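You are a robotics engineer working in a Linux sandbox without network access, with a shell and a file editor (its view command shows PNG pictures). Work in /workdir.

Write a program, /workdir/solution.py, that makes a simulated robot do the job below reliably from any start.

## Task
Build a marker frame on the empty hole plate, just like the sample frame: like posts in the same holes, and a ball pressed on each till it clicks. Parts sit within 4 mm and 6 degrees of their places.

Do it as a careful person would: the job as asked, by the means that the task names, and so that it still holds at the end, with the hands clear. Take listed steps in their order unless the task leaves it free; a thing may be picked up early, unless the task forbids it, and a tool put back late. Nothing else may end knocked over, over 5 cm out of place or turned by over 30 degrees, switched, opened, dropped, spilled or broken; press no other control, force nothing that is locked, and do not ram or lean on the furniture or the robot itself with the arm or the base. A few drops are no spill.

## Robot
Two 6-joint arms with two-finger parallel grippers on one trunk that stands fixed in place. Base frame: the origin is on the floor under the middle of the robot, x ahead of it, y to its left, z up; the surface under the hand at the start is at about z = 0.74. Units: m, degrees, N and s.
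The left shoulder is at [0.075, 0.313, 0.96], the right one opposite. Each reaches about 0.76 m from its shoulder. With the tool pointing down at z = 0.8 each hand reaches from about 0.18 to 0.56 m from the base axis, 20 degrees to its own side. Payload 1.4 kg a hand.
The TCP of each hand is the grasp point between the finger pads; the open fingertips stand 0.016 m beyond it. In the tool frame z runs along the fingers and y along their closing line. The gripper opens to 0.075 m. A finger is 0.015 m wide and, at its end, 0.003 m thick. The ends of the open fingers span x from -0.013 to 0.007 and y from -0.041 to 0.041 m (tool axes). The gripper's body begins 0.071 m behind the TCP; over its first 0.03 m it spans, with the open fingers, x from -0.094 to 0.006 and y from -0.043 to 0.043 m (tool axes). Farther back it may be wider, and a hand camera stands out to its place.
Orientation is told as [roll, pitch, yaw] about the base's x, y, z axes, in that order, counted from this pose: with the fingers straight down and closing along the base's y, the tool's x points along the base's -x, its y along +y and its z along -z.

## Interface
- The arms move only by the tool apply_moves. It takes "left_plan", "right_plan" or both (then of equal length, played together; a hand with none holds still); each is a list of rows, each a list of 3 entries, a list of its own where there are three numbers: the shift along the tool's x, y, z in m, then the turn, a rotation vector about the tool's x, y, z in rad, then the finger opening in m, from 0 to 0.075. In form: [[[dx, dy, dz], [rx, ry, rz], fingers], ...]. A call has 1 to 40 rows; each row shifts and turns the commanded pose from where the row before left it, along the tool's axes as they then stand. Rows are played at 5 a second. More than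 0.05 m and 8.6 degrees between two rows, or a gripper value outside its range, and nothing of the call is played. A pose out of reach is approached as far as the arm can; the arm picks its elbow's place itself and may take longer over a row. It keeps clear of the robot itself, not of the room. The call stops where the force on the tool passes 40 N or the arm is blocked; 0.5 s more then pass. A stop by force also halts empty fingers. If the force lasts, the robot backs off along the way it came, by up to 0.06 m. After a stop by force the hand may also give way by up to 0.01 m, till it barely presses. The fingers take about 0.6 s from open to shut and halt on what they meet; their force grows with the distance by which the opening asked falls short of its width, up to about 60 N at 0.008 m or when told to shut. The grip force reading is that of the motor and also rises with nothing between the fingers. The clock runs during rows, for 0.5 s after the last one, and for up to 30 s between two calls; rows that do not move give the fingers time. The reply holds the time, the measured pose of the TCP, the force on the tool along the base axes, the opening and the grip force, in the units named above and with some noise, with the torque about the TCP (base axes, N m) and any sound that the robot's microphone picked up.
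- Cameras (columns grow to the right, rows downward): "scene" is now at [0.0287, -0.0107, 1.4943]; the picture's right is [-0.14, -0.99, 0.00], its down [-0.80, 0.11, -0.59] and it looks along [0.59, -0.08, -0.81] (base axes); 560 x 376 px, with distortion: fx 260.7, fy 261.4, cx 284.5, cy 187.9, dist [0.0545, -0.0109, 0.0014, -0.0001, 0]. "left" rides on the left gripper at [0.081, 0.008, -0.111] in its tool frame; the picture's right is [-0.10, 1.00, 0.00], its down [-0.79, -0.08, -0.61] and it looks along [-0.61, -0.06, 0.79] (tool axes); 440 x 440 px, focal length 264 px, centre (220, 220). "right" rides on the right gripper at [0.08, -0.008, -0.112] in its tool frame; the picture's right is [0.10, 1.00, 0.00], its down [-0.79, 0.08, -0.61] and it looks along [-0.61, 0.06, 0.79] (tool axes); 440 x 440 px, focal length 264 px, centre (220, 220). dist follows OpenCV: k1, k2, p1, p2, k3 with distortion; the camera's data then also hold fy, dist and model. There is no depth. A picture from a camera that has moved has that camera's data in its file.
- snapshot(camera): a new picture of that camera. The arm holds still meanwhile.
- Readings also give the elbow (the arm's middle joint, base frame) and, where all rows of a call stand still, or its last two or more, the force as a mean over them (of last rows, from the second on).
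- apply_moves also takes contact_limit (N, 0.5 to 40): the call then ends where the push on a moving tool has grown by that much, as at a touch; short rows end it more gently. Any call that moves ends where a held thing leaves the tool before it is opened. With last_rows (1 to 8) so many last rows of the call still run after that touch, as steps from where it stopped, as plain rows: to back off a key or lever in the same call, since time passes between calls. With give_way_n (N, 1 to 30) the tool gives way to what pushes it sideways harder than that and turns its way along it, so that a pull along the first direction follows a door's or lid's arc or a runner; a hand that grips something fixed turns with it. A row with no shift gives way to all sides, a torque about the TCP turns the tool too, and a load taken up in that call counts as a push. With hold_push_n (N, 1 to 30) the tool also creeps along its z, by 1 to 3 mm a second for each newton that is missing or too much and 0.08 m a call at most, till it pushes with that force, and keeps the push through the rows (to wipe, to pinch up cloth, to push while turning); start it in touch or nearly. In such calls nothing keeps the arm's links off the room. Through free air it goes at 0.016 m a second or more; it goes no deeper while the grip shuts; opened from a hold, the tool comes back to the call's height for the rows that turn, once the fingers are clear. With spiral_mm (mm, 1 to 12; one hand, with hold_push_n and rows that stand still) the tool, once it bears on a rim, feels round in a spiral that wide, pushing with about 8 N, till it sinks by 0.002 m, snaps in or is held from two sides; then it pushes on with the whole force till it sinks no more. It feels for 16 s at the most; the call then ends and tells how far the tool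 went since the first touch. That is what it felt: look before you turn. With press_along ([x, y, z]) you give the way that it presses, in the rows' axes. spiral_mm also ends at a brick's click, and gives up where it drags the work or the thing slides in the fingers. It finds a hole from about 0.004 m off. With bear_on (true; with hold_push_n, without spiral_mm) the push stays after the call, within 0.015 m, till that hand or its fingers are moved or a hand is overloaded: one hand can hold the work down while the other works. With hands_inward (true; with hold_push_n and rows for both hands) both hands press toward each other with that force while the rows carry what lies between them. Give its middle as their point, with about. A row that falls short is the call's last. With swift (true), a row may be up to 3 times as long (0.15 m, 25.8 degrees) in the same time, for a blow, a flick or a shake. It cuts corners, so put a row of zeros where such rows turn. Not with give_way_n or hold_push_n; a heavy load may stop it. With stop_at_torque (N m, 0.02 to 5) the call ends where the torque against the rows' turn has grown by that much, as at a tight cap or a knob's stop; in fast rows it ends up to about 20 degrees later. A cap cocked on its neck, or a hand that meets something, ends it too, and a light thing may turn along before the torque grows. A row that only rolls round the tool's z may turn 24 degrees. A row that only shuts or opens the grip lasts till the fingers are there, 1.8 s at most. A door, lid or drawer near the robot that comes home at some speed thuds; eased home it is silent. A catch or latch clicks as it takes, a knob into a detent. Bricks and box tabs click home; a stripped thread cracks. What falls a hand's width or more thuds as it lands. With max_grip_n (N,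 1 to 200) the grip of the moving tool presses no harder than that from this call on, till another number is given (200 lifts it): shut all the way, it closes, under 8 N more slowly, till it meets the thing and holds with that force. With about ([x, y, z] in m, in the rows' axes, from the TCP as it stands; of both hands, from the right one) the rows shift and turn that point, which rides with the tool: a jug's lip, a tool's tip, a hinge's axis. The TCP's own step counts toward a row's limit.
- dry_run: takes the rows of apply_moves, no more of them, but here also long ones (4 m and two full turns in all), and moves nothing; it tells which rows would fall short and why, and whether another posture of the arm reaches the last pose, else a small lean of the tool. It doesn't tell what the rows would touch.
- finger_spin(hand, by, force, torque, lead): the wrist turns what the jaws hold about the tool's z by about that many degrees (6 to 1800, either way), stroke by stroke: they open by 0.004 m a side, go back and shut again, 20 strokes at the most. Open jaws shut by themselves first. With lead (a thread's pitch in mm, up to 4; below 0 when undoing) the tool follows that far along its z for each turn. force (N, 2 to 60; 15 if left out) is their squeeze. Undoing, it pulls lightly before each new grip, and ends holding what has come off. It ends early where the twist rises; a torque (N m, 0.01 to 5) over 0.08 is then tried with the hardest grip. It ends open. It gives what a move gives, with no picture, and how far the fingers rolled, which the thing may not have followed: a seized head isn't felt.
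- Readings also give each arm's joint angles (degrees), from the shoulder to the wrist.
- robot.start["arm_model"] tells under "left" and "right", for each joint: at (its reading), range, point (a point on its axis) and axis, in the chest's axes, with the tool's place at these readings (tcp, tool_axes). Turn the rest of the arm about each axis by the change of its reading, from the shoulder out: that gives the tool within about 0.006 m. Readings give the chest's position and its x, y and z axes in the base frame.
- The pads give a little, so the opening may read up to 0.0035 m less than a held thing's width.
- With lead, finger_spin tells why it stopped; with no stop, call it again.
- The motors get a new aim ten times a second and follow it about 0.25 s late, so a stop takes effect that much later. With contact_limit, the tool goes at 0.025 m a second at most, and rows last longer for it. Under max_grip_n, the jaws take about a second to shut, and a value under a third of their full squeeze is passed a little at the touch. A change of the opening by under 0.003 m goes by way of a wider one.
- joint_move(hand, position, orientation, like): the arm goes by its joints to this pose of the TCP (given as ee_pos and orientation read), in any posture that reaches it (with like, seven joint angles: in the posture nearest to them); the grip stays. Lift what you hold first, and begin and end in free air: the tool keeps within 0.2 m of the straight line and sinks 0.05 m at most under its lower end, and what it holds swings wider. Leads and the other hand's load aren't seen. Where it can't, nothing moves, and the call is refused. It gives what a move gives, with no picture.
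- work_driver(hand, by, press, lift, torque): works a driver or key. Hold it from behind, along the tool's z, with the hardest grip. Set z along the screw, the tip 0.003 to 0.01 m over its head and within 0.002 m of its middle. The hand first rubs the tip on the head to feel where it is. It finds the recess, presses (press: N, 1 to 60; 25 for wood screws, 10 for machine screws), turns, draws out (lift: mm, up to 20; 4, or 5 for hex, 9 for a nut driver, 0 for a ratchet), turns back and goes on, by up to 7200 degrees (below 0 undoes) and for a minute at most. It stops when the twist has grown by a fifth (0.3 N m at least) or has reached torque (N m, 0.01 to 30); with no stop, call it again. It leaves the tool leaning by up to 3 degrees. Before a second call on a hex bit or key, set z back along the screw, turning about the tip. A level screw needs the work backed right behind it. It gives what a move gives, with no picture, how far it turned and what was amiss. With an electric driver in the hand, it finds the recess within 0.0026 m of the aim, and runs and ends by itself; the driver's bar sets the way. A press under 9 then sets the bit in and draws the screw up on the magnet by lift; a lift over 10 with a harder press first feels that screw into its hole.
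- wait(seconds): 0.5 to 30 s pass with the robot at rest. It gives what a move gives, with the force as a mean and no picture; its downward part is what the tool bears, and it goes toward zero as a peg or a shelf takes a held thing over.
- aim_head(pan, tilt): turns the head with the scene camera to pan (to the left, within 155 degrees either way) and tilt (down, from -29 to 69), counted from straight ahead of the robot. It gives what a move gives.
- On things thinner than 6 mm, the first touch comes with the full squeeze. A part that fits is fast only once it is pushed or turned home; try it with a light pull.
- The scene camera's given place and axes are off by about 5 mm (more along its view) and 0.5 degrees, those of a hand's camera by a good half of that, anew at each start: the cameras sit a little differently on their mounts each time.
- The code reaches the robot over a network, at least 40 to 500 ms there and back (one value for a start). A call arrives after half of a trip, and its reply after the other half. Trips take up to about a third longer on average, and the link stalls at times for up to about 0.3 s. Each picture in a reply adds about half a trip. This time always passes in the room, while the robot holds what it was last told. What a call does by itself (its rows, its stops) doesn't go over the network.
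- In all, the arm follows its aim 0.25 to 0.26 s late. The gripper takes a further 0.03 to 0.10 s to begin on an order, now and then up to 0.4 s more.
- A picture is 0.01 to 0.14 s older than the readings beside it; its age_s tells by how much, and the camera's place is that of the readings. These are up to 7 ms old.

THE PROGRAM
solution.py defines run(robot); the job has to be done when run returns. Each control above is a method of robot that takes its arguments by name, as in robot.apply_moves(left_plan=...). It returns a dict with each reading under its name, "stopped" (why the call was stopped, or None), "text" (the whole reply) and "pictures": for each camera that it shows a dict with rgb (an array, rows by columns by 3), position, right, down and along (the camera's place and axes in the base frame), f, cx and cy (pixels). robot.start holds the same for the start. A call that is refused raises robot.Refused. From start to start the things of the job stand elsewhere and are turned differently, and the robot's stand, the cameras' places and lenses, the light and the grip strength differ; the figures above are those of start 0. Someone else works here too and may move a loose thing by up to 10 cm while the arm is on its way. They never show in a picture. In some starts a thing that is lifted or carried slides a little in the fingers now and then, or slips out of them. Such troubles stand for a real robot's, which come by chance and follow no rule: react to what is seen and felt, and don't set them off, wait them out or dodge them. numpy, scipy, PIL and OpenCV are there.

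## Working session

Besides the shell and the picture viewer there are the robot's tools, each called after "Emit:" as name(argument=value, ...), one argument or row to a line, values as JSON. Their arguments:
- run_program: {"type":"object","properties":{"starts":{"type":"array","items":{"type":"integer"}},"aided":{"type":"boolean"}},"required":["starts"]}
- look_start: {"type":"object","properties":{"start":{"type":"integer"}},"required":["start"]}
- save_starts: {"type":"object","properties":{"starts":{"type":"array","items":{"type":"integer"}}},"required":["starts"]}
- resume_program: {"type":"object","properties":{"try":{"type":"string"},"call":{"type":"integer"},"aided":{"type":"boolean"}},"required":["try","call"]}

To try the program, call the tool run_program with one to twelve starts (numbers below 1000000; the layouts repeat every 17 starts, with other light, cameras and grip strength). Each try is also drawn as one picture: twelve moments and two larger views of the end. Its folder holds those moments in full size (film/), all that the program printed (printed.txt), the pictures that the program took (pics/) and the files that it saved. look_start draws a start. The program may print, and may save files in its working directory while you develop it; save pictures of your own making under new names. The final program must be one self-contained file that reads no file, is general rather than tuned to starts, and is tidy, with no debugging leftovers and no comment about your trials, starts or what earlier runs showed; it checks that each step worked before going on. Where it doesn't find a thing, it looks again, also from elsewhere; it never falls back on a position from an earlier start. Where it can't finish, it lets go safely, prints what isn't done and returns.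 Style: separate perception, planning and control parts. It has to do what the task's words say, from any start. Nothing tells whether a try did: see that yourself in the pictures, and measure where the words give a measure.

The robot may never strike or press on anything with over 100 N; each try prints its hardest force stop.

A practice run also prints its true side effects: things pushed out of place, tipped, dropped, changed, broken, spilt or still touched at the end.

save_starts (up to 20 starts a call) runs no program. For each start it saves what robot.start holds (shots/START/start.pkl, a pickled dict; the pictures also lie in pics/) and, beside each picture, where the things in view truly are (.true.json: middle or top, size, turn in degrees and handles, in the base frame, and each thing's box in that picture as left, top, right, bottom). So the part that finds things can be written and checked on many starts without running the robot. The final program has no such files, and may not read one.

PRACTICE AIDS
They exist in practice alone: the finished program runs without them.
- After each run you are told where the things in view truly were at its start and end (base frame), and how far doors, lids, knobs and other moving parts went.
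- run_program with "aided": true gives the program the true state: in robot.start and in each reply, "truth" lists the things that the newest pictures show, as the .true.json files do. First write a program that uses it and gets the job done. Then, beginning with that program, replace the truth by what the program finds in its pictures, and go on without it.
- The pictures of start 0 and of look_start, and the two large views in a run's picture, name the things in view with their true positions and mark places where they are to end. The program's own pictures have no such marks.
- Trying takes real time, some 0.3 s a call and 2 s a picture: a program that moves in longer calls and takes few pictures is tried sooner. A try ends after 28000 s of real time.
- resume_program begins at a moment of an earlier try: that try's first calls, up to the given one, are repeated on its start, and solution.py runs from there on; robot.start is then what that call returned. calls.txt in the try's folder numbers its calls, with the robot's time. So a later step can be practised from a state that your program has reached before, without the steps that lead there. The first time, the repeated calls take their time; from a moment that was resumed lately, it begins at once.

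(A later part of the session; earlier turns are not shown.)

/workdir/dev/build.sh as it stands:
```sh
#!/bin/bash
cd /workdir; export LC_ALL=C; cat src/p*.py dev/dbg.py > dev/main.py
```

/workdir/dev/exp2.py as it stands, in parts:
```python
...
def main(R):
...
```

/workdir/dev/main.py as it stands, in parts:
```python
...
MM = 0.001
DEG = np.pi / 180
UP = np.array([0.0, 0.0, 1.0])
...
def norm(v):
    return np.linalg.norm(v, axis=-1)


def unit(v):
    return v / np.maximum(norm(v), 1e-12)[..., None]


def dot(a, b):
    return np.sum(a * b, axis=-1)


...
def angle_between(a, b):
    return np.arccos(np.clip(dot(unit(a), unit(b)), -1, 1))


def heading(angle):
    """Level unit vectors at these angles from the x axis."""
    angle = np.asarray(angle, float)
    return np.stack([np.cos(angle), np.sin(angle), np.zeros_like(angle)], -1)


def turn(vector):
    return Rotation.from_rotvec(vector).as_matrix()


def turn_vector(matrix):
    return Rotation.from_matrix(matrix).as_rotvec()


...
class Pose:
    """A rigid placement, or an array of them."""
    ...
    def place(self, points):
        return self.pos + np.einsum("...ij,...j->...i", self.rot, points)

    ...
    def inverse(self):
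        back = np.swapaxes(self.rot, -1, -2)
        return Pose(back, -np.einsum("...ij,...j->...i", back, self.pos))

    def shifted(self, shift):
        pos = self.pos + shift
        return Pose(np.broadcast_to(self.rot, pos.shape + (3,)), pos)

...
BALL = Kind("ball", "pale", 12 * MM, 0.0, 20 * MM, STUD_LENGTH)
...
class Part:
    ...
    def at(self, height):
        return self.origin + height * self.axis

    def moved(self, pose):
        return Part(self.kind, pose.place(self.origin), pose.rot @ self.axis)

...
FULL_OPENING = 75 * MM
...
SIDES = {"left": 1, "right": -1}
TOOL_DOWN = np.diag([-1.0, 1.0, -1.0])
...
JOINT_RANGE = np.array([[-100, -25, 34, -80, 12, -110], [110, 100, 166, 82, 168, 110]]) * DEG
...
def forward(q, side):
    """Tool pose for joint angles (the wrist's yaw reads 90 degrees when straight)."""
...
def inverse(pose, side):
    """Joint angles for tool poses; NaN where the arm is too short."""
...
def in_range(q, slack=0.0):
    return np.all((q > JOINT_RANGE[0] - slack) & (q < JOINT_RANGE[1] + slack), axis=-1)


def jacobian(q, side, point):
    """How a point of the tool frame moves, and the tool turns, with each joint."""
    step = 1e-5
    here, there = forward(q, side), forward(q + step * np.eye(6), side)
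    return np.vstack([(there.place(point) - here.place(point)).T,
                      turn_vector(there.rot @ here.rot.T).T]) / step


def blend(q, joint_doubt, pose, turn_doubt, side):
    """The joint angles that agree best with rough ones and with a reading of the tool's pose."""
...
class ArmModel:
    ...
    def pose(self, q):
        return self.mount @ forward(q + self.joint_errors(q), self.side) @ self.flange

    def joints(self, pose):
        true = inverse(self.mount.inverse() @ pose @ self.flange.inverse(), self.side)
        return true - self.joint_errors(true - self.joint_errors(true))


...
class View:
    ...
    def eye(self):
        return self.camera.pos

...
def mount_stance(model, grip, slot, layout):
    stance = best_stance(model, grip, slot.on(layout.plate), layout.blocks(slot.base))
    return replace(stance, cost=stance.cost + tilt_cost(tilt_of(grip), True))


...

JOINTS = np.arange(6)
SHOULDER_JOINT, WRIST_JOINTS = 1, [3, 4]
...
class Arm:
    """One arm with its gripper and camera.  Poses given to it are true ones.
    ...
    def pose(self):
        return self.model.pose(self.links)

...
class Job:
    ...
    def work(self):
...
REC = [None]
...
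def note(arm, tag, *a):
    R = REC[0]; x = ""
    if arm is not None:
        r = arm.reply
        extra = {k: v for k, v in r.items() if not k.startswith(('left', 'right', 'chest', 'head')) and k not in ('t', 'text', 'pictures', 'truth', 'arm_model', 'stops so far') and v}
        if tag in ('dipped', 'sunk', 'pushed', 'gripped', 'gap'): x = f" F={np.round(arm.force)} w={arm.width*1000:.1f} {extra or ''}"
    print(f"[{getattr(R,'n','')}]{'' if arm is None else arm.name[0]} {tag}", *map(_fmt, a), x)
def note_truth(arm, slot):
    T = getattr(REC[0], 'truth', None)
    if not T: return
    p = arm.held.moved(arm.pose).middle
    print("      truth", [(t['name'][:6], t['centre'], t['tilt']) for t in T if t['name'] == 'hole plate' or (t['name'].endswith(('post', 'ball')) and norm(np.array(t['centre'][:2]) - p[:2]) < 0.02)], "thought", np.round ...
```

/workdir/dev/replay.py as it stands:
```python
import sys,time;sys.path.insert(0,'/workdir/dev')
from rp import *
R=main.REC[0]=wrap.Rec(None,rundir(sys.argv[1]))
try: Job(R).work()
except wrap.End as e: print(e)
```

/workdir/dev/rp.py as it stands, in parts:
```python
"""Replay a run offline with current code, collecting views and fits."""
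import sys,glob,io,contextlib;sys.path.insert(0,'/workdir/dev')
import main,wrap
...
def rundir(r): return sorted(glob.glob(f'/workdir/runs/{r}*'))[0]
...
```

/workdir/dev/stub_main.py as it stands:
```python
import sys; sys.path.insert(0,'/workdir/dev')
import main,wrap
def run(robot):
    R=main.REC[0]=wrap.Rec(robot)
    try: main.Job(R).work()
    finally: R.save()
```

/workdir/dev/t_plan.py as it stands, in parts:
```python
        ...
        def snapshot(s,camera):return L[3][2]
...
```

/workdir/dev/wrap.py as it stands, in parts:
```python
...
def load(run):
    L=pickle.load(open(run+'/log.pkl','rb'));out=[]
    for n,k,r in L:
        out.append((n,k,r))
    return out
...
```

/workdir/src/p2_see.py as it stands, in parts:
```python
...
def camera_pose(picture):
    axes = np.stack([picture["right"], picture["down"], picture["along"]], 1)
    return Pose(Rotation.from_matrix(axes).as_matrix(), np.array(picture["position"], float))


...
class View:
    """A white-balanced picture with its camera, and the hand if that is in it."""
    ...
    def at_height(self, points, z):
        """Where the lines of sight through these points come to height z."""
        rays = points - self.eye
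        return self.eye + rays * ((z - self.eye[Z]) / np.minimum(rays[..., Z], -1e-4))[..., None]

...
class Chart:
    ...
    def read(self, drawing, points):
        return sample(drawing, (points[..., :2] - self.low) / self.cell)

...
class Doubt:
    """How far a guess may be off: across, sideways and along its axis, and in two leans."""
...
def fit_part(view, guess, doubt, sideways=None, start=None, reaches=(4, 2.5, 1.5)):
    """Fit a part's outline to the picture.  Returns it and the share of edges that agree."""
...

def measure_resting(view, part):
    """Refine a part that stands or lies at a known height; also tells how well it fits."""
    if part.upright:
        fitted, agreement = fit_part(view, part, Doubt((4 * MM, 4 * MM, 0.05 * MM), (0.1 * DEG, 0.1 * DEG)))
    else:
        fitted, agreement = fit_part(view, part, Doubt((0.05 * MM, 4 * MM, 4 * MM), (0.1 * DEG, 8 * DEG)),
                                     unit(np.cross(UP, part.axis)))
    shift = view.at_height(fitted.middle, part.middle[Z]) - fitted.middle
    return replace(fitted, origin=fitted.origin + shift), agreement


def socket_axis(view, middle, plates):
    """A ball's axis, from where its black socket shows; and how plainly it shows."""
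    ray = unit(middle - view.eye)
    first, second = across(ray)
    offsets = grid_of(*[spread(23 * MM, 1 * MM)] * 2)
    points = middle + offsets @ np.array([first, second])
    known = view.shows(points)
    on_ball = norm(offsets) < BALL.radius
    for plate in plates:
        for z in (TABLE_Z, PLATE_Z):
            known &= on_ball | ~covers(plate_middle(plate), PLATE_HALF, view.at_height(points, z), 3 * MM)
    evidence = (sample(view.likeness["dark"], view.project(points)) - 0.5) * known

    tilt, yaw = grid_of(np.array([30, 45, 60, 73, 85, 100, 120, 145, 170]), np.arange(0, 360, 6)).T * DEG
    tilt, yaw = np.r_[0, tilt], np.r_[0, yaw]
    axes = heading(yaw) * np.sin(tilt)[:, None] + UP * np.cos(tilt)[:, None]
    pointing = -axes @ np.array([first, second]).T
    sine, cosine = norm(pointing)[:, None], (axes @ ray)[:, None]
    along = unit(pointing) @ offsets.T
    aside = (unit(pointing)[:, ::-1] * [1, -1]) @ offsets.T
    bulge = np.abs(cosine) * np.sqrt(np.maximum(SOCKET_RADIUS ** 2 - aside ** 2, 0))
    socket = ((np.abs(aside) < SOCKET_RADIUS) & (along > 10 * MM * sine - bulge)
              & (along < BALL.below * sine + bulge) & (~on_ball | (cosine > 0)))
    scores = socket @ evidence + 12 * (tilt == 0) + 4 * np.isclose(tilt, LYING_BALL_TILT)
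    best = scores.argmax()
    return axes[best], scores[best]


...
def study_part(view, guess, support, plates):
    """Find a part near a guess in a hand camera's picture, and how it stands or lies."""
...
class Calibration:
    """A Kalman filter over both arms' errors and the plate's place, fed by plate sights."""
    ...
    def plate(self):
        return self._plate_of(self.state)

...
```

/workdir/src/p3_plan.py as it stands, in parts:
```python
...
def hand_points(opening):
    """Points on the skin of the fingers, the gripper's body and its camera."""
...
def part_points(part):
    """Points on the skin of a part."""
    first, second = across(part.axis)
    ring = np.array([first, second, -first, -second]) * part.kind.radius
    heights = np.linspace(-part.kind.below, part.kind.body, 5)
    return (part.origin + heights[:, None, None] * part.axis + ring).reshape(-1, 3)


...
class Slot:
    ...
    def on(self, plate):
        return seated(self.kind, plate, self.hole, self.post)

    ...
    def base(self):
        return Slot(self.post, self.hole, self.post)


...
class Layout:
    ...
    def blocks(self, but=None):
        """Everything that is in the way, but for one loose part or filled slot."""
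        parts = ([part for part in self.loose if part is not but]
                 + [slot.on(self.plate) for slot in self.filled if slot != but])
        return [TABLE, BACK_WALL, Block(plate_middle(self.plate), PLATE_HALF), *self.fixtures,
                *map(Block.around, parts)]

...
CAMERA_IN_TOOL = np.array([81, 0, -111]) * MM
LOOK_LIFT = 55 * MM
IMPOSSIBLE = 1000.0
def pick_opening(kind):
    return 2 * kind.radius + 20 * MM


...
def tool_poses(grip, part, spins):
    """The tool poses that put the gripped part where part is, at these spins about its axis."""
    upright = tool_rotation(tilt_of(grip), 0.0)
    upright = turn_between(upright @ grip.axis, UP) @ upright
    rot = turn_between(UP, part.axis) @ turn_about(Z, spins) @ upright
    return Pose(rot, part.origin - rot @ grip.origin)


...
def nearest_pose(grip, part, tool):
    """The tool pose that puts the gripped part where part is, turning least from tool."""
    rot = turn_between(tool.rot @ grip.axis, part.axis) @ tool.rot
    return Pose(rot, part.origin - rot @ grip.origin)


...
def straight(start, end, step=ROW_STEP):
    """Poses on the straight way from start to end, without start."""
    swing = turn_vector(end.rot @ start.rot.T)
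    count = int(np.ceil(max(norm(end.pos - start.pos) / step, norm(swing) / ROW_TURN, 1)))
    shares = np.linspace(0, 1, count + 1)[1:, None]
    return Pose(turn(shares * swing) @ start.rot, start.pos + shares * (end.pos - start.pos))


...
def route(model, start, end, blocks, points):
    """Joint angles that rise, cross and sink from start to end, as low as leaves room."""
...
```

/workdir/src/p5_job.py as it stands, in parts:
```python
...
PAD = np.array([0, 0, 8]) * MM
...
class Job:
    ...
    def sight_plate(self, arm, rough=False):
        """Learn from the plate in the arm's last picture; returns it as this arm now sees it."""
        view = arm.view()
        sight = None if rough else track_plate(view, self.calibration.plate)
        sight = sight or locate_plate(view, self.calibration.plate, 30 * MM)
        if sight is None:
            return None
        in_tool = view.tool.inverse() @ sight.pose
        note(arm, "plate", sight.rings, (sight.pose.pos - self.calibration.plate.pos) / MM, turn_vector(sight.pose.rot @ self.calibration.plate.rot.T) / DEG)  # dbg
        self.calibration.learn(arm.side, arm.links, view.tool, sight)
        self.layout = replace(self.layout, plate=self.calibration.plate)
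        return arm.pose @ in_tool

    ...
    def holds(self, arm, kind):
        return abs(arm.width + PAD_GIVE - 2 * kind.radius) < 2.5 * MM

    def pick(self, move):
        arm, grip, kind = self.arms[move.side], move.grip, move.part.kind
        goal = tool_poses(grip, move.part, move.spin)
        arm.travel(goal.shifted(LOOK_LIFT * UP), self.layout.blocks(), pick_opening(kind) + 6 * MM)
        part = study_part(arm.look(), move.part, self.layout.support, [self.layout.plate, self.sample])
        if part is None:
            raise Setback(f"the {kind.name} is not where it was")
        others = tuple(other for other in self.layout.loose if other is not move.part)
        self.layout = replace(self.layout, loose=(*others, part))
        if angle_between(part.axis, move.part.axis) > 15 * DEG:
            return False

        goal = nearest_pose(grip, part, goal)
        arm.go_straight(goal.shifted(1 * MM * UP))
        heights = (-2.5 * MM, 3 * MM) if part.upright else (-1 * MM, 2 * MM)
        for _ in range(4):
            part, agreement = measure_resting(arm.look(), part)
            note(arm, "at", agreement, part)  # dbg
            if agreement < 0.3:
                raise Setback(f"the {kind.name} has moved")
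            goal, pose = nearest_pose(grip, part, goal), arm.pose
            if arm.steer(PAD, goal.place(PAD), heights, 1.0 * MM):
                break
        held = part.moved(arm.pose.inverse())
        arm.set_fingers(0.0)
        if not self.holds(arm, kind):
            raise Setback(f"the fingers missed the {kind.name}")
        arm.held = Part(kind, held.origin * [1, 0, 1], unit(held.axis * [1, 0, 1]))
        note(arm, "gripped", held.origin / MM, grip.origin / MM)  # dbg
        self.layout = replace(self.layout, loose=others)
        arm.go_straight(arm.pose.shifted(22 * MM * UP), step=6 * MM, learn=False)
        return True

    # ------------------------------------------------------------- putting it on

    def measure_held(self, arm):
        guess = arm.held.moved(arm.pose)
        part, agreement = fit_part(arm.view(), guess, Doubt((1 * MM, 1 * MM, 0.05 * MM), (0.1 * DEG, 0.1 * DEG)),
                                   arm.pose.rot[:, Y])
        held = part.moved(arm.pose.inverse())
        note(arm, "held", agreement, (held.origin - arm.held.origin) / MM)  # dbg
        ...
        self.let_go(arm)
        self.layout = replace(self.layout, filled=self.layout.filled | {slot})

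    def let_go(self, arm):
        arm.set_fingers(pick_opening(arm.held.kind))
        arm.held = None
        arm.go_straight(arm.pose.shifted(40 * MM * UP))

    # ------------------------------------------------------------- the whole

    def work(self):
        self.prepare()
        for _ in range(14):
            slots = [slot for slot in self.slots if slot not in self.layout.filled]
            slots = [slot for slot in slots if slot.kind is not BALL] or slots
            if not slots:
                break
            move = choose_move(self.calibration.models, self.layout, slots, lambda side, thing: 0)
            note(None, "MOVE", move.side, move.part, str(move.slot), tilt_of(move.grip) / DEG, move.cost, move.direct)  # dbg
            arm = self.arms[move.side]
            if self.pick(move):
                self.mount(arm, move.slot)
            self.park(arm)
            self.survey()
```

```bash
cd /workdir; cat > dev/r9.py <<'EOF'
import sys;sys.path.insert(0,'/workdir/dev')
from rp import *
main.note=lambda *a:None;main.note_truth=lambda *a:None
R=main.REC[0]=wrap.Rec(None,rundir(sys.argv[1]));ev=[]
op=Arm.play
def play(s,aims,opening=None,**k):
    q=s.q.copy();t=op(s,aims,opening,**k);ev.append(('m',R.n,(np.array(aims)-q)/DEG,(s.q-q)/DEG,s.force));return t
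Arm.play=play
ol=Calibration.learn
def learn(c,side,q,tool,sight):
    arm=J.arms[side];ev.append(('s',R.n,side,arm.q.copy(),tool.inverse()@sight.pose,arm.held is not None));ol(c,side,q,tool,sight)
Calibration.learn=learn
J=Job(R)
try: J.work()
except (wrap.End,Setback) as e: pass
import pickle;pickle.dump((ev,J.calibration),open(f'dev/ev_{sys.argv[1]}.pkl','wb'))
EOF
python dev/r9.py 013_start8 & python dev/r9.py 013_start0; wait
cat > dev/r10.py <<'EOF'
import sys,pickle;sys.path.insert(0,'/workdir/dev')
from rp import *
ev,C=pickle.load(open(f'dev/ev_{sys.argv[1]}.pkl','rb'))
for e in ev:
    if not int(sys.argv[2])<=e[1]<=int(sys.argv[3]):continue
    if e[0]=='m': print('        ',e[1],len(e[2]),'push',np.round(e[2][-2],1),'dq',e[3]);continue
    _,n,side,q,pit,h=e;m=C.models[side];true=C.plate@pit.inverse();p=m.pose(q)
    Jc=jacobian(q,side,np.zeros(3));W=1/np.repeat([0.15*MM,0.06*DEG],3)
    r=np.r_[true.pos-p.pos,turn_vector(true.rot@p.rot.T)]
    A=Jc*W[:,None];d=np.linalg.solve(A.T@A+np.eye(6)/(0.2*DEG)**2,A.T@(r*W))
    print(n,'res',d/DEG,r[:3]*1000)
EOF
python dev/r10.py 013_start8 66 170
```

```text
66 res [ 0.27 -0.01 -0.02  0.04  0.05 -0.  ] [-0.99  2.39  0.19]
         67 5 push [-0.5  3.2  1.3 -4.  -1.5 -0.2] dq [-0.1   1.4   0.74 -2.58 -0.45 -0.06]
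68 res [ 0.08 -0.01 -0.    0.04 -0.01  0.01] [-0.4   0.75  0.11]
         69 3 push [ 0.   0.   0.  -4.1  0.   0. ] dq [-0.07  0.03  0.09 -0.75 -0.04 -0.05]
         70 3 push [ 0.   0.   0.  -2.5  0.   0. ] dq [ 0.05 -0.    0.04 -0.31  0.08  0.01]
71 res [ 0.09 -0.03 -0.01  0.02 -0.02  0.01] [-0.31  0.94  0.37]
         72 4 push [ 0.1  2.6  0.   0.1  0.1 -0.1] dq [ 0.01  0.19  0.08 -0.08 -0.05 -0.07]
         73 7 push [-0.   3.4  1.8 -3.8 -0.1 -0.3] dq [ 0.08  0.36  0.69 -3.28  0.12  0.04]
         74 4 push [ 0.   3.6  1.7  4.5 -0.2 -0.1] dq [ 0.04  0.02  0.21  0.03  0.01 -0.01]
         75 2 push [0. 0. 0. 0. 0. 0.] dq [-0.06 -0.12 -0.11 -0.2  -0.07 -0.  ]
76 res [ 0.03 -0.   -0.04 -0.01  0.04  0.02] [0.15 0.31 0.31]
         77 5 push [ 0.1 -3.4 -2.8  3.3  0.1 -0.1] dq [ 0.03 -1.56 -1.15  2.41  0.06 -0.06]
78 res [-0.03 -0.04 -0.02  0.03 -0.02  0.02] [ 0.17 -0.17  0.48]
         79 6 push [ 0.4  3.   1.2  2.6  1.6 -0.8] dq [-0.03  0.48  1.39  1.39  0.57 -0.15]
80 res [-0.02 -0.05  0.03  0.01  0.06  0.02] [ 0.03 -0.36  0.26]
         81 3 push [ 0.   0.   0.  -5.7 -3.5  0. ] dq [-0.11 -0.01  0.13 -1.8  -1.02 -0.03]
         82 3 push [0.  0.  0.  1.9 0.  0. ] dq [-0.14 -0.05  0.33 -0.06 -0.04  0.03]
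         83 3 push [ 0.   0.   0.  -1.8 -2.1  0. ] dq [ 0.02  0.01  0.02 -0.2  -0.24 -0.  ]
84 res [ 0.2  -0.01 -0.03  0.01  0.01  0.02] [-0.69  1.95  0.21]
         85 3 push [0.  0.  0.  2.2 4.8 0. ] dq [ 0.    0.    0.36 -0.14  1.75 -0.09]
         86 3 push [ 0.   0.   0.  -1.6 -3.7  0. ] dq [ 0.02  0.07  0.28 -0.31 -1.24  0.06]
         87 3 push [ 0.   0.   0.  -1.3  3.2  0. ] dq [ 0.05 -0.   -0.02  0.09  0.99 -0.02]
         88 3 push [ 0.   0.   0.   0.  -2.1  0. ] dq [ 0.02 -0.    0.03  0.   -0.27  0.05]
         89 3 push [ 0.   0.   0.  -1.8  0.   0. ] dq [ 0.04 -0.07  0.33 -0.28  0.02 -0.02]
90 res [ 0.07  0.03 -0.05  0.01 -0.02  0.01] [-0.15  0.81  0.04]
         91 3 push [ 0.   0.   0.  -2.  -1.8  0. ] dq [ 0.03  0.09  0.04 -0.15 -0.09 -0.02]
         92 4 push [ 0.1 -2.8  0.   0.1  0.1 -0.1] dq [ 0.05 -0.26  0.01  0.01  0.02  0.01]
         93 3 push [ 0.   0.   0.  -1.9  0.   0. ] dq [-0.04 -0.03  0.05 -0.03 -0.   -0.02]
         94 3 push [ 0.   0.   0.  -2.1  0.   0. ] dq [ 0.01  0.01  0.04 -0.03 -0.    0.01]
         95 3 push [ 0.   0.   0.  -2.4  0.   0. ] dq [ 0.01  0.03 -0.03 -0.15  0.01 -0.  ]
96 res [ 0.02 -0.04  0.02 -0.01 -0.02  0.01] [-0.14  0.29  0.26]
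         97 3 push [ 0.   0.   0.  -2.2  0.   0. ] dq [-0.03  0.03  0.13 -0.16  0.04 -0.02]
         98 3 push [ 0.   0.   0.  -2.  -1.8  0. ] dq [-0.07  0.01 -0.03  0.05 -0.32 -0.02]
99 res [ 0.11 -0.07  0.05 -0.01  0.04  0.02] [-0.47  0.94  0.44]
         100 3 push [ 0.   0.   0.  -2.4  2.   0. ] dq [-0.07 -0.02  0.12 -0.29  0.41 -0.03]
         101 3 push [ 0.   0.   0.   0.  -2.5  0. ] dq [-0.02 -0.02  0.03 -0.02 -0.54  0.03]
         102 4 push [ 0.1  3.   0.   0.1  0.1 -0.1] dq [ 0.03  0.42 -0.13  0.04  0.04 -0.11]
         103 8 push [ 0.1  3.5  2.1 -4.1  0.1 -0.1] dq [ 0.    0.48  0.38 -2.92 -0.01  0.01]
         104 4 push [ 0.   3.8  1.6  4.6 -0.2 -0.1] dq [0.14 0.12 0.03 0.17 0.09 0.03]
         105 2 push [0. 0. 0. 0. 0. 0.] dq [-0.01 -0.2  -0.02 -0.15 -0.08  0.03]
106 res [ 0.04 -0.05 -0.    0.01  0.02  0.03] [-0.11  0.42  0.45]
         107 5 push [ 0.1 -3.5 -2.7  3.2  0.1 -0.1] dq [-0.1  -1.27 -1.74  2.27  0.05 -0.08]
108 res [ 0.12 -0.03 -0.01  0.01 -0.01  0.06] [-0.45  1.29  0.33]
         109 7 push [ 0.1  3.5 -2.4  4.5  1.3 -1. ] dq [ 0.05  1.64 -0.88  3.46  0.21 -0.3 ]
110 res [ 0.04 -0.02 -0.01  0.02 -0.03  0.01] [-0.18  0.47  0.24]
         111 3 push [ 0.   0.   0.  -3.5  0.   0. ] dq [-0.07 -0.01  0.15 -0.58 -0.03 -0.07]
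         112 3 push [ 0.   0.   0.  -2.2 -2.1  0. ] dq [ 0.07  0.03  0.03 -0.05 -0.2   0.03]
         113 3 push [ 0.   0.   0.  -2.2  0.   0. ] dq [-0.07 -0.01  0.01  0.01 -0.02 -0.03]
         114 3 push [ 0.   0.   0.  -2.4 -1.7  0. ] dq [-0.   -0.02 -0.01 -0.23 -0.07 -0.01]
         115 3 push [0.  0.  0.  2.4 0.  0. ] dq [-0.04  0.03  0.03  0.03  0.05  0.03]
116 res [ 0.1  -0.04 -0.02  0.04  0.03  0.01] [-0.33  0.92  0.44]
         117 3 push [0.  0.  0.  2.5 2.5 0. ] dq [-0.08  0.03  0.08  0.09  0.47 -0.06]
         118 3 push [ 0.   0.   0.   0.  -2.5  0. ] dq [-0.   -0.04  0.08 -0.02 -0.5  -0.  ]
119 res [ 0.2  -0.03 -0.03  0.03 -0.01  0.01] [-0.67  1.93  0.44]
         120 3 push [ 0.   0.   0.  -2.6  2.9  0. ] dq [ 0.02  0.04  0.08 -0.39  0.94 -0.06]
         121 3 push [ 0.   0.   0.   2.6 -2.6  0. ] dq [ 0.1  -0.05  0.27 -0.05 -0.31  0.01]
         122 3 push [ 0.   0.   0.  -2.1  0.   0. ] dq [ 0.02 -0.    0.04 -0.05  0.1   0.01]
         123 4 push [ 0.1 -2.9  0.   0.1  0.1  0.1] dq [ 0.06 -0.77 -0.05  0.07 -0.   -0.  ]
         124 3 push [ 0.   0.   0.  -2.2  2.   0. ] dq [-0.05 -0.04  0.07 -0.05  0.38 -0.02]
125 res [ 0.01 -0.01 -0.03  0.02 -0.01  0.01] [0.05 0.22 0.3 ]
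         126 3 push [ 0.   0.   0.  -2.2 -4.   0. ] dq [-0.02  0.05  0.04 -0.07 -1.17 -0.06]
         127 3 push [0. 0. 0. 0. 2. 0.] dq [-0.03  0.01 -0.01 -0.    0.34 -0.01]
         128 4 push [ 0.1  2.7  0.   0.1 -0.1  0.1] dq [ 0.08  0.82 -0.03  0.   -0.03  0.02]
         129 3 push [0.  0.  0.  0.  1.6 0. ] dq [-0.06 -0.01  0.03  0.02  0.4   0.02]
         130 3 push [ 0.   0.   0.  -2.2 -2.7  0. ] dq [-0.01  0.   -0.02 -0.02 -0.4  -0.01]
131 res [ 0.1  -0.04  0.    0.01  0.01  0.02] [-0.35  0.9   0.33]
         132 3 push [ 0.   0.   0.  -2.4  2.4  0. ] dq [-0.06  0.04  0.09 -0.16  0.55 -0.07]
         133 4 push [ 0.1 -2.7  0.   0.1 -0.1  0.1] dq [ 0.13 -0.04  0.02  0.    0.02  0.01]
         134 4 push [ 0.1 -2.9  0.   0.1 -0.1  0.1] dq [ 0.04 -0.04  0.05 -0.02  0.    0.02]
         135 4 push [ 0.1 -3.1  0.   0.1 -0.1  0.1] dq [-0.1  -0.75  0.12  0.01 -0.08 -0.02]
         136 3 push [ 0.   0.   0.  -2.7  1.   0. ] dq [-0.05 -0.    0.05 -0.64  0.09 -0.  ]
         137 4 push [ 0.1  3.1  0.   0.1 -0.1  0.1] dq [ 0.03  0.71  0.23  0.   -0.01  0.  ]
         138 7 push [ 0.2  3.2  2.  -3.9 -0.   0.2] dq [-0.    0.01  1.49 -3.91 -0.    0.  ]
         139 4 push [ 0.   3.6  1.6  4.4 -0.4 -0.1] dq [-0.13  0.01  0.15  0.09 -0.09 -0.04]
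         140 2 push [0. 0. 0. 0. 0. 0.] dq [ 0.   -0.14 -0.05 -0.24  0.09  0.03]
141 res [ 0.22 -0.01 -0.02 -0.02  0.04  0.04] [-0.67  2.14  0.26]
         142 5 push [ 0.1 -3.6 -2.6  3.1 -0.1  0. ] dq [-0.09 -1.58 -0.38  1.66 -0.01 -0.06]
143 res [ 0.27 -0.05  0.01  0.03  0.06  0.01] [-1.09  2.33  0.3 ]
         144 5 push [-0.   3.6 -3.8  4.7 -1.5  0.9] dq [ 0.01  1.11 -0.82  2.87 -0.3   0.08]
145 res [ 0.23 -0.02 -0.    0.02  0.02  0.02] [-0.88  2.11  0.21]
         146 3 push [ 0.   0.   0.  -5.2  2.2  0. ] dq [ 0.02  0.02  0.1  -1.41  0.49  0.01]
         147 3 push [0. 0. 0. 3. 0. 0.] dq [ 0.03 -0.01  0.03  0.54 -0.04 -0.01]
         148 3 push [ 0.   0.   0.  -2.8  1.3  0. ] dq [-0.04  0.05 -0.04 -0.27  0.14 -0.07]
         149 3 push [ 0.   0.   0.  -2.1 -2.3  0. ] dq [-0.04  0.    0.04 -0.06 -0.23  0.07]
         150 3 push [ 0.   0.   0.  -2.1 -2.   0. ] dq [ 0.11 -0.03  0.03 -0.04 -0.2   0.  ]
151 res [ 0.14  0.03 -0.05  0.02 -0.04  0.02] [-0.46  1.48  0.02]
         152 3 push [0. 0. 0. 0. 2. 0.] dq [ 0.06  0.09  0.03 -0.09  0.49 -0.02]
153 res [ 0.05 -0.03 -0.01  0.02 -0.01  0.01] [-0.21  0.53  0.27]
         154 3 push [ 0.   0.   0.   0.  -3.2  0. ] dq [-0.02  0.01  0.11 -0.1  -0.87 -0.03]
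         155 3 push [ 0.   0.   0.  -2.1  2.   0. ] dq [-0.02  0.03 -0.   -0.04  0.4  -0.01]
156 res [ 0.06 -0.04  0.04 -0.    0.01 -0.  ] [-0.32  0.5   0.16]
         157 3 push [ 0.   0.   0.  -2.2  1.2  0. ] dq [-0.04  0.03  0.12 -0.13  0.03 -0.06]
         158 3 push [ 0.   0.   0.  -2.1  0.   0. ] dq [-0.08  0.02 -0.02 -0.02  0.    0.01]
         159 3 push [ 0.   0.   0.   0.  -2.6  0. ] dq [ 0.05 -0.01  0.05 -0.02 -0.48  0.02]
         160 3 push [ 0.   0.   0.  -2.2  2.   0. ] dq [-0.05 -0.02  0.05 -0.19  0.39 -0.02]
         161 3 push [ 0.   0.   0.   0.  -2.3  0. ] dq [ 0.02 -0.03  0.04  0.02 -0.3   0.01]
162 res [ 0.14  0.02 -0.04  0.01  0.03  0.01] [-0.43  1.35  0.03]
         163 3 push [0.  0.  0.  0.  3.3 0. ] dq [ 0.05  0.07  0.06 -0.12  1.26 -0.04]
         164 3 push [ 0.   0.   0.   0.  -2.9  0. ] dq [ 0.05  0.02 -0.02 -0.01 -0.58  0.02]
         165 3 push [0.  0.  0.  0.  1.8 0. ] dq [-0.04  0.01  0.04  0.01  0.38 -0.01]
         166 4 push [ 0.1  2.8  0.   0.1 -0.1  0.1] dq [ 0.08  0.35  0.06 -0.04 -0.02  0.  ]
         167 7 push [ 0.   3.5  1.7 -3.7 -0.3 -0.1] dq [-0.02  0.33  0.6  -2.89  0.03  0.01]
         168 4 push [ 0.   3.8  1.6  4.6 -0.5 -0.1] dq [-0.05  0.19 -0.06  0.17 -0.11 -0.1 ]
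         169 2 push [0. 0. 0. 0. 0. 0.] dq [ 0.1  -0.13 -0.07 -0.17  0.17  0.11]
170 res [-0.02 -0.04  0.   -0.03 -0.01 -0.  ] [ 0.21 -0.09  0.43]
```

```bash
cd /workdir; cat > dev/r11.py <<'EOF'
import sys,pickle;sys.path.insert(0,'/workdir/dev')
from rp import *
for run in sys.argv[1:]:
    ev,C=pickle.load(open(f'dev/ev_{run}.pkl','rb'));rows=[];last=np.zeros(6);pl=False;prev=None
    for e in ev:
        if e[0]=='m':
            last=np.where(np.abs(e[3])>0.15,e[3],last);pl=len(e[2])==3
            if len(e[2])>12:prev=None
            continue
        _,n,side,q,pit,h=e;m=C.models[side];true=C.plate@pit.inverse();p=m.pose(q)
        Jc=jacobian(q,side,np.zeros(3));W=1/np.repeat([0.15*MM,0.06*DEG],3)
        r=np.r_[true.pos-p.pos,turn_vector(true.rot@p.rot.T)]
        A=Jc*W[:,None];d=np.linalg.solve(A.T@A+np.eye(6)/(0.2*DEG)**2,A.T@(r*W))/DEG
        if h and pl: rows.append(np.r_[n,last,d,(Jc[:3]@d*DEG)@heading(-side*q[0]+np.pi/2)*1000,(Jc[:3]@d*DEG)@heading(-side*q[0])*1000,(Jc[2]@d*DEG)*1000])
    rows=np.array(rows);print(run,len(rows))
    for j,nm in((4,'J6'),(3,'J5')):
        for s in(-1,1):
            x=rows[np.sign(rows[:,1+j])==s];print(nm,s,len(x),'mean',x[:,7:].mean(0),'sd',x[:,7:].std(0))
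    print(rows[np.argsort(rows[:,5])][:,[0,5,7,11,13]].T)
EOF
python dev/r11.py 013_start8 013_start0
```

```text
013_start8 13
J6 -1 10 mean [ 0.12 -0.02 -0.02  0.01  0.    0.01  1.21  0.08  0.25] sd [0.05 0.03 0.03 0.01 0.03 0.   0.52 0.06 0.16]
J6 1 3 mean [ 0.04 -0.03 -0.    0.01 -0.    0.    0.44  0.02  0.24] sd [0.02 0.01 0.03 0.01 0.01 0.01 0.19 0.09 0.06]
J5 -1 13 mean [ 0.1  -0.02 -0.01  0.01  0.    0.01  1.03  0.07  0.25] sd [0.06 0.03 0.03 0.01 0.02 0.01 0.56 0.08 0.15]
J5 1 0 mean [nan nan nan nan nan nan nan nan nan] sd [nan nan nan nan nan nan nan nan nan]
[[119.    71.   131.    99.   162.    90.    96.    84.   151.   116.   125.   156.   153.  ]
 [ -0.5   -0.45  -0.4   -0.32  -0.3   -0.27  -0.27  -0.24  -0.2   -0.2    0.38   0.4    0.49]
 [  0.2    0.09   0.1    0.11   0.14   0.07   0.02   0.2    0.14   0.1    0.01   0.06   0.05]
 [ -0.01  -0.02   0.01   0.04   0.03  -0.02  -0.02   0.01  -0.04   0.03  -0.01   0.01  -0.01]
 [  2.02   0.99   0.96   1.04   1.4    0.8    0.32   2.05   1.54   0.97   0.18   0.58   0.57]]
013_start0 23
J6 -1 10 mean [ 0.17 -0.03  0.07 -0.    0.03  0.07 -1.46 -0.32 -0.08] sd [0.06 0.02 0.06 0.03 0.04 0.02 0.53 0.27 0.23]
J6 1 13 mean [ 0.15 -0.03  0.06  0.01  0.02  0.08 -1.35 -0.26  0.01] sd [0.04 0.01 0.06 0.04 0.03 0.02 0.26 0.25 0.29]
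J5 -1 18 mean [ 0.16 -0.03  0.07 -0.    0.02  0.07 -1.4  -0.33 -0.07] sd [0.05 0.02 0.06 0.03 0.04 0.02 0.44 0.27 0.26]
J5 1 5 mean [ 0.14 -0.03  0.02  0.02  0.03  0.08 -1.38 -0.12  0.12] sd [0.03 0.01 0.03 0.03 0.03 0.01 0.26 0.09 0.25]
[[ 67.   114.   328.   219.   135.   265.   271.   463.   481.   469.   280.   277.   147.   170.   174.   216.    65.   141.    73.   437.   425.   431.   167.  ]
 [ -0.9   -0.39  -0.38  -0.36  -0.32  -0.3   -0.3   -0.3   -0.15  -0.15   0.28   0.31   0.35   0.42   0.42   0.49   0.55   0.61   0.64   0.7    0.7    0.7    1.1 ]
 [  0.19   0.18   0.32   0.14   0.13   0.15   0.17   0.11   0.14   0.14   0.23   0.22   0.13   0.13   0.14   0.14   0.14   0.11   0.16   0.13   0.15   0.14   0.1 ]
 [  0.05   0.08   0.08   0.03   0.05  -0.05   0.     0.02   0.01   0.    -0.02  -0.     0.05   0.04   0.07   0.01   0.02   0.07   0.04   0.01  -0.03   0.    -0.02]
 [ -1.84  -1.63  -2.83  -1.02  -1.17  -1.42  -1.39  -0.88  -1.19  -1.19  -1.93  -1.79  -1.19  -1.29  -1.31  -1.11  -1.47  -1.01  -1.55  -1.16  -1.42  -1.24  -1.09]]/workdir/dev/r11.py:18: RuntimeWarning: Mean of empty slice.
  x=rows[np.sign(rows[:,1+j])==s];print(nm,s,len(x),'mean',x[:,7:].mean(0),'sd',x[:,7:].std(0))
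numpy/_core/_methods.py:136: RuntimeWarning: invalid value encountered in divide
  ret = um.true_divide(
numpy/_core/_methods.py:222: RuntimeWarning: Degrees of freedom <= 0 for slice
  ret = _var(a, axis=axis, dtype=dtype, out=out, ddof=ddof,
numpy/_core/_methods.py:180: RuntimeWarning: invalid value encountered in divide
  arrmean = um.true_divide(arrmean, div, out=arrmean,
numpy/_core/_methods.py:211: RuntimeWarning: invalid value encountered in divide
  ret = um.true_divide(
```

```bash
cd /workdir; cp dev/stub_main.py solution.py; cat > src/p4_ctrl.py <<'EOF'
# =============================================================================
# Control
# =============================================================================

class Setback(Exception):
    """A step did not work; the job has to look again and go on from there."""


JOINTS = np.arange(6)
SHOULDER_JOINT, WRIST_PITCH, WRIST_YAW = 1, 3, 4
STIFFNESS = np.array([80.0, 80.0, 80.0, 10.0, 10.0, 10.0])
PULSE_GAIN = 0.34


class Arm:
    """One arm with its gripper and camera.  Poses given to it are true ones.

    Its joints are soft and stick.  Long moves therefore lead each joint by its
    friction, and fine ones are made of short pulses; both learn as they go.
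    """

    def __init__(self, robot, name, calibration, table):
        self.robot, self.name, self.side = robot, name, SIDES[name]
        self.calibration, self.table = calibration, table
        self.lag = np.array([[0.5, 1.8, 1.1, 1.4, 1.1, 0.9],          # backward
                             [0.5, 1.4, 0.85, 1.4, 1.1, 0.9]]) * DEG    # forward
        self.breakaway = 1.25 * self.lag
        self.opening, self.held, self.aim = FULL_OPENING, None, None
        self._read(robot.start)
        self.picture = robot.start["pictures"][name]
        self.given_camera = self.camera = forward(self.q, self.side).inverse() @ camera_pose(self.picture)

    @property
    def model(self):
        return self.calibration.models[self.side]

    @property
    def pose(self):
        return self.model.pose(self.q)

    def _read(self, reply):
        rot = Rotation.from_euler("xyz", reply[self.name + "_orientation"], degrees=True).as_matrix()
        pose = Pose(rot @ TOOL_DOWN, np.array(reply[self.name + "_ee_pos"]))
        angles = np.delete(reply[self.name + "_joint angles"], 2) * DEG
        self.q = blend(angles, 0.04 * DEG, pose, 0.04 * DEG, self.side)
        self.width = reply[self.name + "_opening"]
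        self.force = np.array(reply[self.name + "_force"])
        self.reply = reply

    def look(self):
        self.picture = self.robot.snapshot(camera=self.name)["pictures"][self.name]
        pose = camera_pose(self.picture) @ self.given_camera.inverse()
        self.q = blend(self.q, 0.08 * DEG, pose, 0.04 * DEG, self.side)
        return self.view()

    def view(self):
        """The last picture, placed by what is now known of the arm."""
        return View(self.picture, self.pose @ self.camera, self.table, self.pose, self.width)

    def wait(self, seconds=0.5):
        self._read(self.robot.wait(seconds=seconds))

    def anchor(self):
        """Make the commanded pose known again by commanding one outright."""
        pose = forward(self.q + self.lead(0), self.side)
        angles = Rotation.from_matrix(pose.rot @ TOOL_DOWN).as_euler("xyz", degrees=True)
        self._read(self.robot.joint_move(hand=self.name, position=pose.pos.tolist(),
                                         orientation=angles.tolist(),
                                         like=self.reply[self.name + "_joint angles"]))
        self.aim = pose

    def play(self, aims, opening=None):
        """Command these joint angles, one row each; returns the reply's text."""
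        if self.aim is None:
            self.anchor()
        self.opening = self.opening if opening is None else opening
        rows, poses, last = [], [], self.aim
        for aim in np.clip(aims, JOINT_RANGE[0] - 7 * DEG, JOINT_RANGE[1] + 5 * DEG):
            goal = forward(aim, self.side)
            count = int(max(norm(goal.pos - last.pos) / (49 * MM), norm(turn_vector(last.rot.T @ goal.rot)) / (8.5 * DEG))) + 1
            for left in range(count, 0, -1):
                shift = np.round((goal.pos - last.pos) @ last.rot / left, 4)
                swing = np.round(turn_vector(last.rot.T @ goal.rot) / left, 4)
                last = last @ Pose(turn(swing), shift)
                rows.append([shift.tolist(), swing.tolist(), float(self.opening)])
                poses.append(last)
        text = ""
        for first in range(0, len(rows), 40):
            self._read(self.robot.apply_moves(**{self.name + "_plan": rows[first:first + 40]}))
            text += self.reply["text"]
            self.aim = poses[:first + 40][-1]
            if self.reply["stopped"] or "out of reach" in self.reply["text"]:
                self.aim = None
                break
        return text

    def lead(self, way):
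        """How far aims must lie from the joints for these to go back (-1), rest (0) or go forth (1)."""
        back, forth = self.lag
        return (forth - back) / 2 + way * (forth + back) / 2

    def follow(self, path, opening=None, learn=True):
        """Move through these joint angles."""
        steps = np.diff(np.vstack([self.q, path]), axis=0)
        way = np.clip(steps / (0.08 * DEG), -1, 1)
        aims = path + self.lead(way)
        self.play(np.vstack([aims, aims[-1], aims[-1], path[-1] + self.lead(0)]), opening)
        if self.aim is None:
            raise Setback(f"the {self.name} arm was stopped: {self.reply['stopped']}")
        sure = learn & (np.abs(steps[-2:].sum(0)) > 0.2 * DEG) & (np.abs(way[-2:].mean(0)) > 0.99)
        short = np.clip((path[-1] - self.q) * way[-1], -0.8 * DEG, 0.8 * DEG)
        self.lag[(way[-1] > 0).astype(int), JOINTS] += (0.6 if len(path) == 1 else 0.35) * sure * short

    def go_straight(self, pose, opening=None, step=12 * MM, learn=True):
        path = self.model.joints(straight(self.pose, pose, step))
        if not in_range(path, 6 * DEG).all():
            raise Setback(f"the {self.name} arm does not reach")
        self.follow(path, opening, learn)

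    def travel(self, pose, blocks, opening=None):
        points = hand_points(self.opening if self.held is None else 2 * self.held.kind.radius)
        if self.held is not None:
            points = np.vstack([points, part_points(self.held)])
        path = route(self.model, self.pose, pose, blocks, points)
        if path is None:
            raise Setback(f"the {self.name} arm finds no way")
        self.follow(path, opening)

    def pulse(self, change):
        """Shift the wrist by a small change, with a short push past its friction."""
        way = np.sign(change)
        row = (way > 0).astype(int)
        start, rest = self.q, self.q + self.lead(0)
        self.play([rest, rest + way * self.breakaway[row, JOINTS] + change / PULSE_GAIN, rest + change])
        short = (change - (self.q - start)) * way / PULSE_GAIN
        self.breakaway[row, JOINTS] += np.clip(0.4 * short, -0.25 * DEG, 0.25 * DEG)

    def course(self, point, place):
        """What takes a point of the tool to a place, by shoulder and wrist alone.

        Returns the joints' changes and the way that the point goes with each.
        """
        slopes = jacobian(self.q, self.side, point)[:3]
        used = [SHOULDER_JOINT, WRIST_PITCH, WRIST_YAW]
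        change = np.zeros(6)
        change[used] = np.linalg.solve(slopes[:, used], place - self.pose.place(point))
        return change, change * norm(slopes.T)

    def dip(self, point, way, learn=True):
        """Swing the arm from the shoulder, so that a point of the tool goes this far down."""
        lever = norm(jacobian(self.q, self.side, point)[:3, SHOULDER_JOINT])
        self.follow([self.q + (JOINTS == SHOULDER_JOINT) * way / lever], learn=learn)

    def steer(self, point, place, heights, tolerance):
        """Bring a point of the tool to where a dip, between the two heights long, ends at place.

        Returns whether it was there already.
        """
        for attempt in range(4):
            change, ways = self.course(point, place)
            height = ways[SHOULDER_JOINT]
            astray = (np.abs(ways) > tolerance) & (JOINTS != SHOULDER_JOINT)
            note(self, "steer", ways[[1, 3, 4]] / MM)  # dbg
            if height < heights[0] or (height > heights[1] and not astray.any()):
                self.dip(point, height - np.mean(heights))
            elif astray.any():
                self.pulse(np.clip(change, -1.5 * DEG, 1.5 * DEG) * astray)
            else:
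                return attempt == 0
        return False

    def rest(self, opening=None):
        """Stay where the arm is, without pushing."""
        self.play([self.q + self.lead(0)] * 2, opening)

    def push(self, point, force):
        """Bear for a moment with this force at a point of the tool; returns the reply's text."""
        give = jacobian(self.q, self.side, point)[:3].T @ force / STIFFNESS
        aim = self.q + give + self.lead(np.clip(give / (0.3 * DEG), -1, 1) * (STIFFNESS > 20))
        return self.play([self.q + 0.6 * (aim - self.q), aim, aim, aim])


EOF
python - <<'EOF'
s=open('src/p2_see.py').read()
a=s.index('def measure_resting');b=s.index('def socket_axis')
s=s[:a]+'''def measure_resting(view, part):
    """Refine a part that stands or lies at a known height; also tells how well it fits."""
    if part.upright:
        fitted, agreement = fit_part(view, part, Doubt((4 * MM, 4 * MM, 3 * MM), (0.1 * DEG, 0.1 * DEG)))
    else:
        fitted, agreement = fit_part(view, part, Doubt((3 * MM, 4 * MM, 4 * MM), (0.1 * DEG, 8 * DEG)),
                                     unit(np.cross(UP, part.axis)))
    note(None, "   size cue z", (fitted.origin - part.origin)[Z] / MM)  # dbg
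    return replace(fitted, origin=view.at_height(fitted.origin, part.origin[Z])), agreement


def pinpoint(far_eye, far_point, near_eye, near_point):
    """The point on the near line of sight that best suits the far one and the height given."""
    far_ray, near_ray = unit(far_point - far_eye), unit(near_point - near_eye)
    slopes = np.r_[np.cross(far_ray, near_ray) / (0.7 * MM), near_ray[Z] / (0.9 * MM)]
    misses = np.r_[np.cross(far_ray, far_point - near_point) / (0.7 * MM), 0]
    return near_point + near_ray * (slopes @ misses) / (slopes @ slopes)


'''+s[b:]
open('src/p2_see.py','w').write(s)
s=open('src/p3_plan.py').read()
s=s.replace('LOOK_LIFT = 55 * MM','LOOK_LIFT = 75 * MM')
open('src/p3_plan.py','w').write(s)
s=open('src/p5_job.py').read()
s=s.replace('arm.links','arm.q')
a=s.index('    def pick(self');b=s.index('    # ------------------------------------------------------------- the whole')
s=s[:a]+'''    def pick(self, move):
        arm, grip, kind = self.arms[move.side], move.grip, move.part.kind
        goal = tool_poses(grip, move.part, move.spin)
        arm.travel(goal.shifted(LOOK_LIFT * UP), self.layout.blocks(), pick_opening(kind) + 6 * MM)
        far_view = arm.look()
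        found = study_part(far_view, move.part, self.layout.support, [self.layout.plate, self.sample])
        if found is None:
            raise Setback(f"the {kind.name} is not where it was")
        others = tuple(other for other in self.layout.loose if other is not move.part)
        self.layout = replace(self.layout, loose=(*others, found))
        if angle_between(found.axis, move.part.axis) > 15 * DEG:
            return False

        goal = nearest_pose(grip, found, goal)
        arm.go_straight(goal.shifted(1 * MM * UP))
        heights = (-2.5 * MM, 3 * MM) if found.upright else (-1 * MM, 2 * MM)
        for _ in range(4):
            view = arm.look()
            part, agreement = measure_resting(view, found)
            note(arm, "at", agreement, part, (pinpoint(far_view.eye, found.origin, view.eye, part.origin) - part.origin) / MM)  # dbg
            part = replace(part, origin=pinpoint(far_view.eye, found.origin, view.eye, part.origin))
            if agreement < 0.2:
                raise Setback(f"the {kind.name} has moved")
            goal = nearest_pose(grip, part, goal)
            if arm.steer(PAD, goal.place(PAD), heights, np.array([0, 0, 0, 2, 1.1, 0]) * MM):
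                break
        held = part.moved(arm.pose.inverse())
        arm.rest(0.0)
        if not self.holds(arm, kind):
            raise Setback(f"the fingers missed the {kind.name}")
        arm.held = Part(kind, held.origin * [1, 0, 1], unit(held.axis * [1, 0, 1]))
        note(arm, "gripped", held.origin / MM, grip.origin / MM)  # dbg
        self.layout = replace(self.layout, loose=others)
        arm.go_straight(arm.pose.shifted(22 * MM * UP), step=6 * MM, learn=False)
        return True

    # ------------------------------------------------------------- putting it on

    def measure_held(self, arm, tip_height=None):
        """Refit the held part in the last picture, keeping its tip's height unless one is given."""
        view, guess = arm.view(), arm.held.moved(arm.pose)
        part, agreement = fit_part(view, guess, Doubt((3 * MM, 1 * MM, 3 * MM), (1 * DEG, 0.5 * DEG)), arm.pose.rot[:, Y])
        ray = unit(part.tip - view.eye)
        if tip_height is None:
            tip = view.eye + ray * dot(guess.tip - view.eye, ray)
        else:
            tip = view.at_height(part.tip, tip_height)
        held = replace(guess, origin=guess.origin + tip - guess.tip).moved(arm.pose.inverse())
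        note(arm, "held", agreement, (held.origin - arm.held.origin) / MM, "size cue z", (part.tip - tip)[Z] / MM, "view", angle_between(ray, -UP) / DEG)  # dbg
        arm.held = held

    def sight_slot(self, arm, slot):
        """Look, and return the held part as it would sit in the slot."""
        arm.look()
        plate = self.sight_plate(arm)
        if plate is None:
            raise Setback("the plate is not where it was")
        if slot.kind is not BALL:
            return slot.on(plate)
        post, agreement = fit_part(arm.view(), slot.base.on(plate),
                                   Doubt((0.3 * MM, 0.3 * MM, 0.05 * MM), (1.5 * DEG, 1.5 * DEG)))
        note(arm, "post", agreement, (post.at(slot.post.body) - slot.base.on(plate).at(slot.post.body)) / MM)  # dbg
        return Part(BALL, post.at(slot.post.body + BALL.below), plate.rot[:, Z])

    def line_up(self, arm, slot):
        """Bring the held part's tip over the hole or stud; returns where it has to enter."""
        stroke = slot.kind.stroke
        target = self.sight_slot(arm, slot)
        self.measure_held(arm)
        arm.go_straight(nearest_pose(arm.held, target, arm.pose).shifted((stroke + 6 * MM) * UP), step=6 * MM)
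        for _ in range(8):
            mouth = self.sight_slot(arm, slot).tip + stroke * UP
            self.measure_held(arm)
            if arm.steer(arm.held.tip, mouth, (3 * MM, 9 * MM), 0.6 * MM):
                break
        note_truth(arm, slot)  # dbg
        return mouth

    def way_to_go(self, arm, slot):
        """Look how far the held part's tip is from home."""
        target = self.sight_slot(arm, slot)
        self.measure_held(arm)
        note(arm, "gap", (arm.pose.place(arm.held.tip) - target.tip) / MM)  # dbg
        return target.tip - arm.pose.place(arm.held.tip)

    def enter(self, arm, slot):
        """Line the held part up and lower it.  If it lands on the rim, that shows its true length."""
        mouth = self.line_up(arm, slot)
        tip = arm.held.tip
        arm.dip(tip, arm.course(tip, mouth)[1][SHOULDER_JOINT] + 8 * MM, learn=False)
        note(arm, "dipped", (arm.pose.place(tip) - mouth) / MM)  # dbg
        for force in (4, 0):
            way = self.way_to_go(arm, slot)
            if -way[Z] < slot.kind.stroke - 3 * MM:
                return True
            if force:
                arm.push(tip, -force * UP)
                note(arm, "pushed", force, (arm.pose.place(tip) - mouth) / MM)  # dbg
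                arm.rest()
        note_truth(arm, slot)  # dbg
        self.measure_held(arm, (arm.pose.place(arm.held.tip) + way)[Z] + slot.kind.stroke)
        arm.go_straight(arm.pose.shifted(12 * MM * UP), step=6 * MM, learn=False)
        return False

    def mount(self, arm, slot):
        kind = slot.kind
        stance = mount_stance(arm.model, arm.held, slot, self.layout)
        goal = tool_poses(arm.held, slot.on(self.layout.plate), stance.spin)
        arm.travel(goal.shifted((kind.stroke + 22 * MM) * UP), self.layout.blocks())
        if not any(self.enter(arm, slot) for _ in range(4)):
            raise Setback(f"the {slot} does not go on")
        tip, home = arm.held.tip, slot.on(self.layout.plate).tip
        arm.go_straight(arm.pose.shifted((home - arm.pose.place(tip)) * UP), step=4 * MM, learn=False)
        note(arm, "sunk", (arm.pose.place(tip) - home) / MM)  # dbg
        for force in (4, 9, 14, 20) if kind is BALL else (4,):
            text = arm.push(tip, -force * UP)
            note(arm, "pushed", force, (arm.pose.place(tip) - home) / MM)  # dbg
        arm.rest()
        way = self.way_to_go(arm, slot)
        note_truth(arm, slot)  # dbg
        self.let_go(arm)
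        self.layout = replace(self.layout, filled=self.layout.filled | {slot})

    def let_go(self, arm):
        arm.rest(pick_opening(arm.held.kind))
        arm.held = None
        arm.go_straight(arm.pose.shifted(40 * MM * UP))

'''+s[b:]
s=s.replace('''            slots = [slot for slot in slots if slot.kind is not BALL] or slots
''','''            slots = [slot for slot in slots if slot.kind is BALL and slot.base in self.layout.filled] or [slot for slot in slots if slot.kind is not BALL]
''').replace('range(14)','range(6)')
open('src/p5_job.py','w').write(s)
EOF
bash dev/build.sh; python dev/replay.py 013_start0 2>&1 | tail -22
```

```text
[29]r plate 4 [ -6.15 -23.21  -7.63] [-3.16  4.5  -2.31] 
[31]r plate 12 [ 8.12  0.46 -2.09] [ 0.53 -0.82 -0.4 ] 
[33]r plate 9 [-0.13 -0.81 -2.  ] [ 0.19  0.14 -0.04] 
[35]r plate 12 [5.   0.44 0.8 ] [ 0.31 -0.59 -0.41] 
[37]r plate 11 [ 1.31  0.89 -0.55] [ 0.22 -0.13 -0.05] 
[39]r plate 12 [-0.25  0.29 -1.03] [0.05 0.06 0.03] 
[41] MOVE 1 medium post@[478.5 255.5 760. ] medium post at D3 30.00 1.35 True 
[43]    size cue z 0.19 
[43] study 1.04 1.00 medium post@[476.2 254.9 760. ] 
[45]    size cue z 0.78 
[45]l at 1.00 medium post@[476.9 255.1 760. ] [-0.3   0.02  0.24] 
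[45]l steer [ 0.31 -1.28  0.46] 
Traceback (most recent call last):
  File "/workdir/dev/replay.py", line 4, in <module>
    try: Job(R).work()
         ~~~~~~~~~~~^^
  File "/workdir/dev/main.py", line 1905, in work
    if self.pick(move):
       ~~~~~~~~~^^^^^^
  File "/workdir/dev/main.py", line 1794, in pick
    raise Setback(f"the fingers missed the {kind.name}")
main.Setback: the fingers missed the medium post
```

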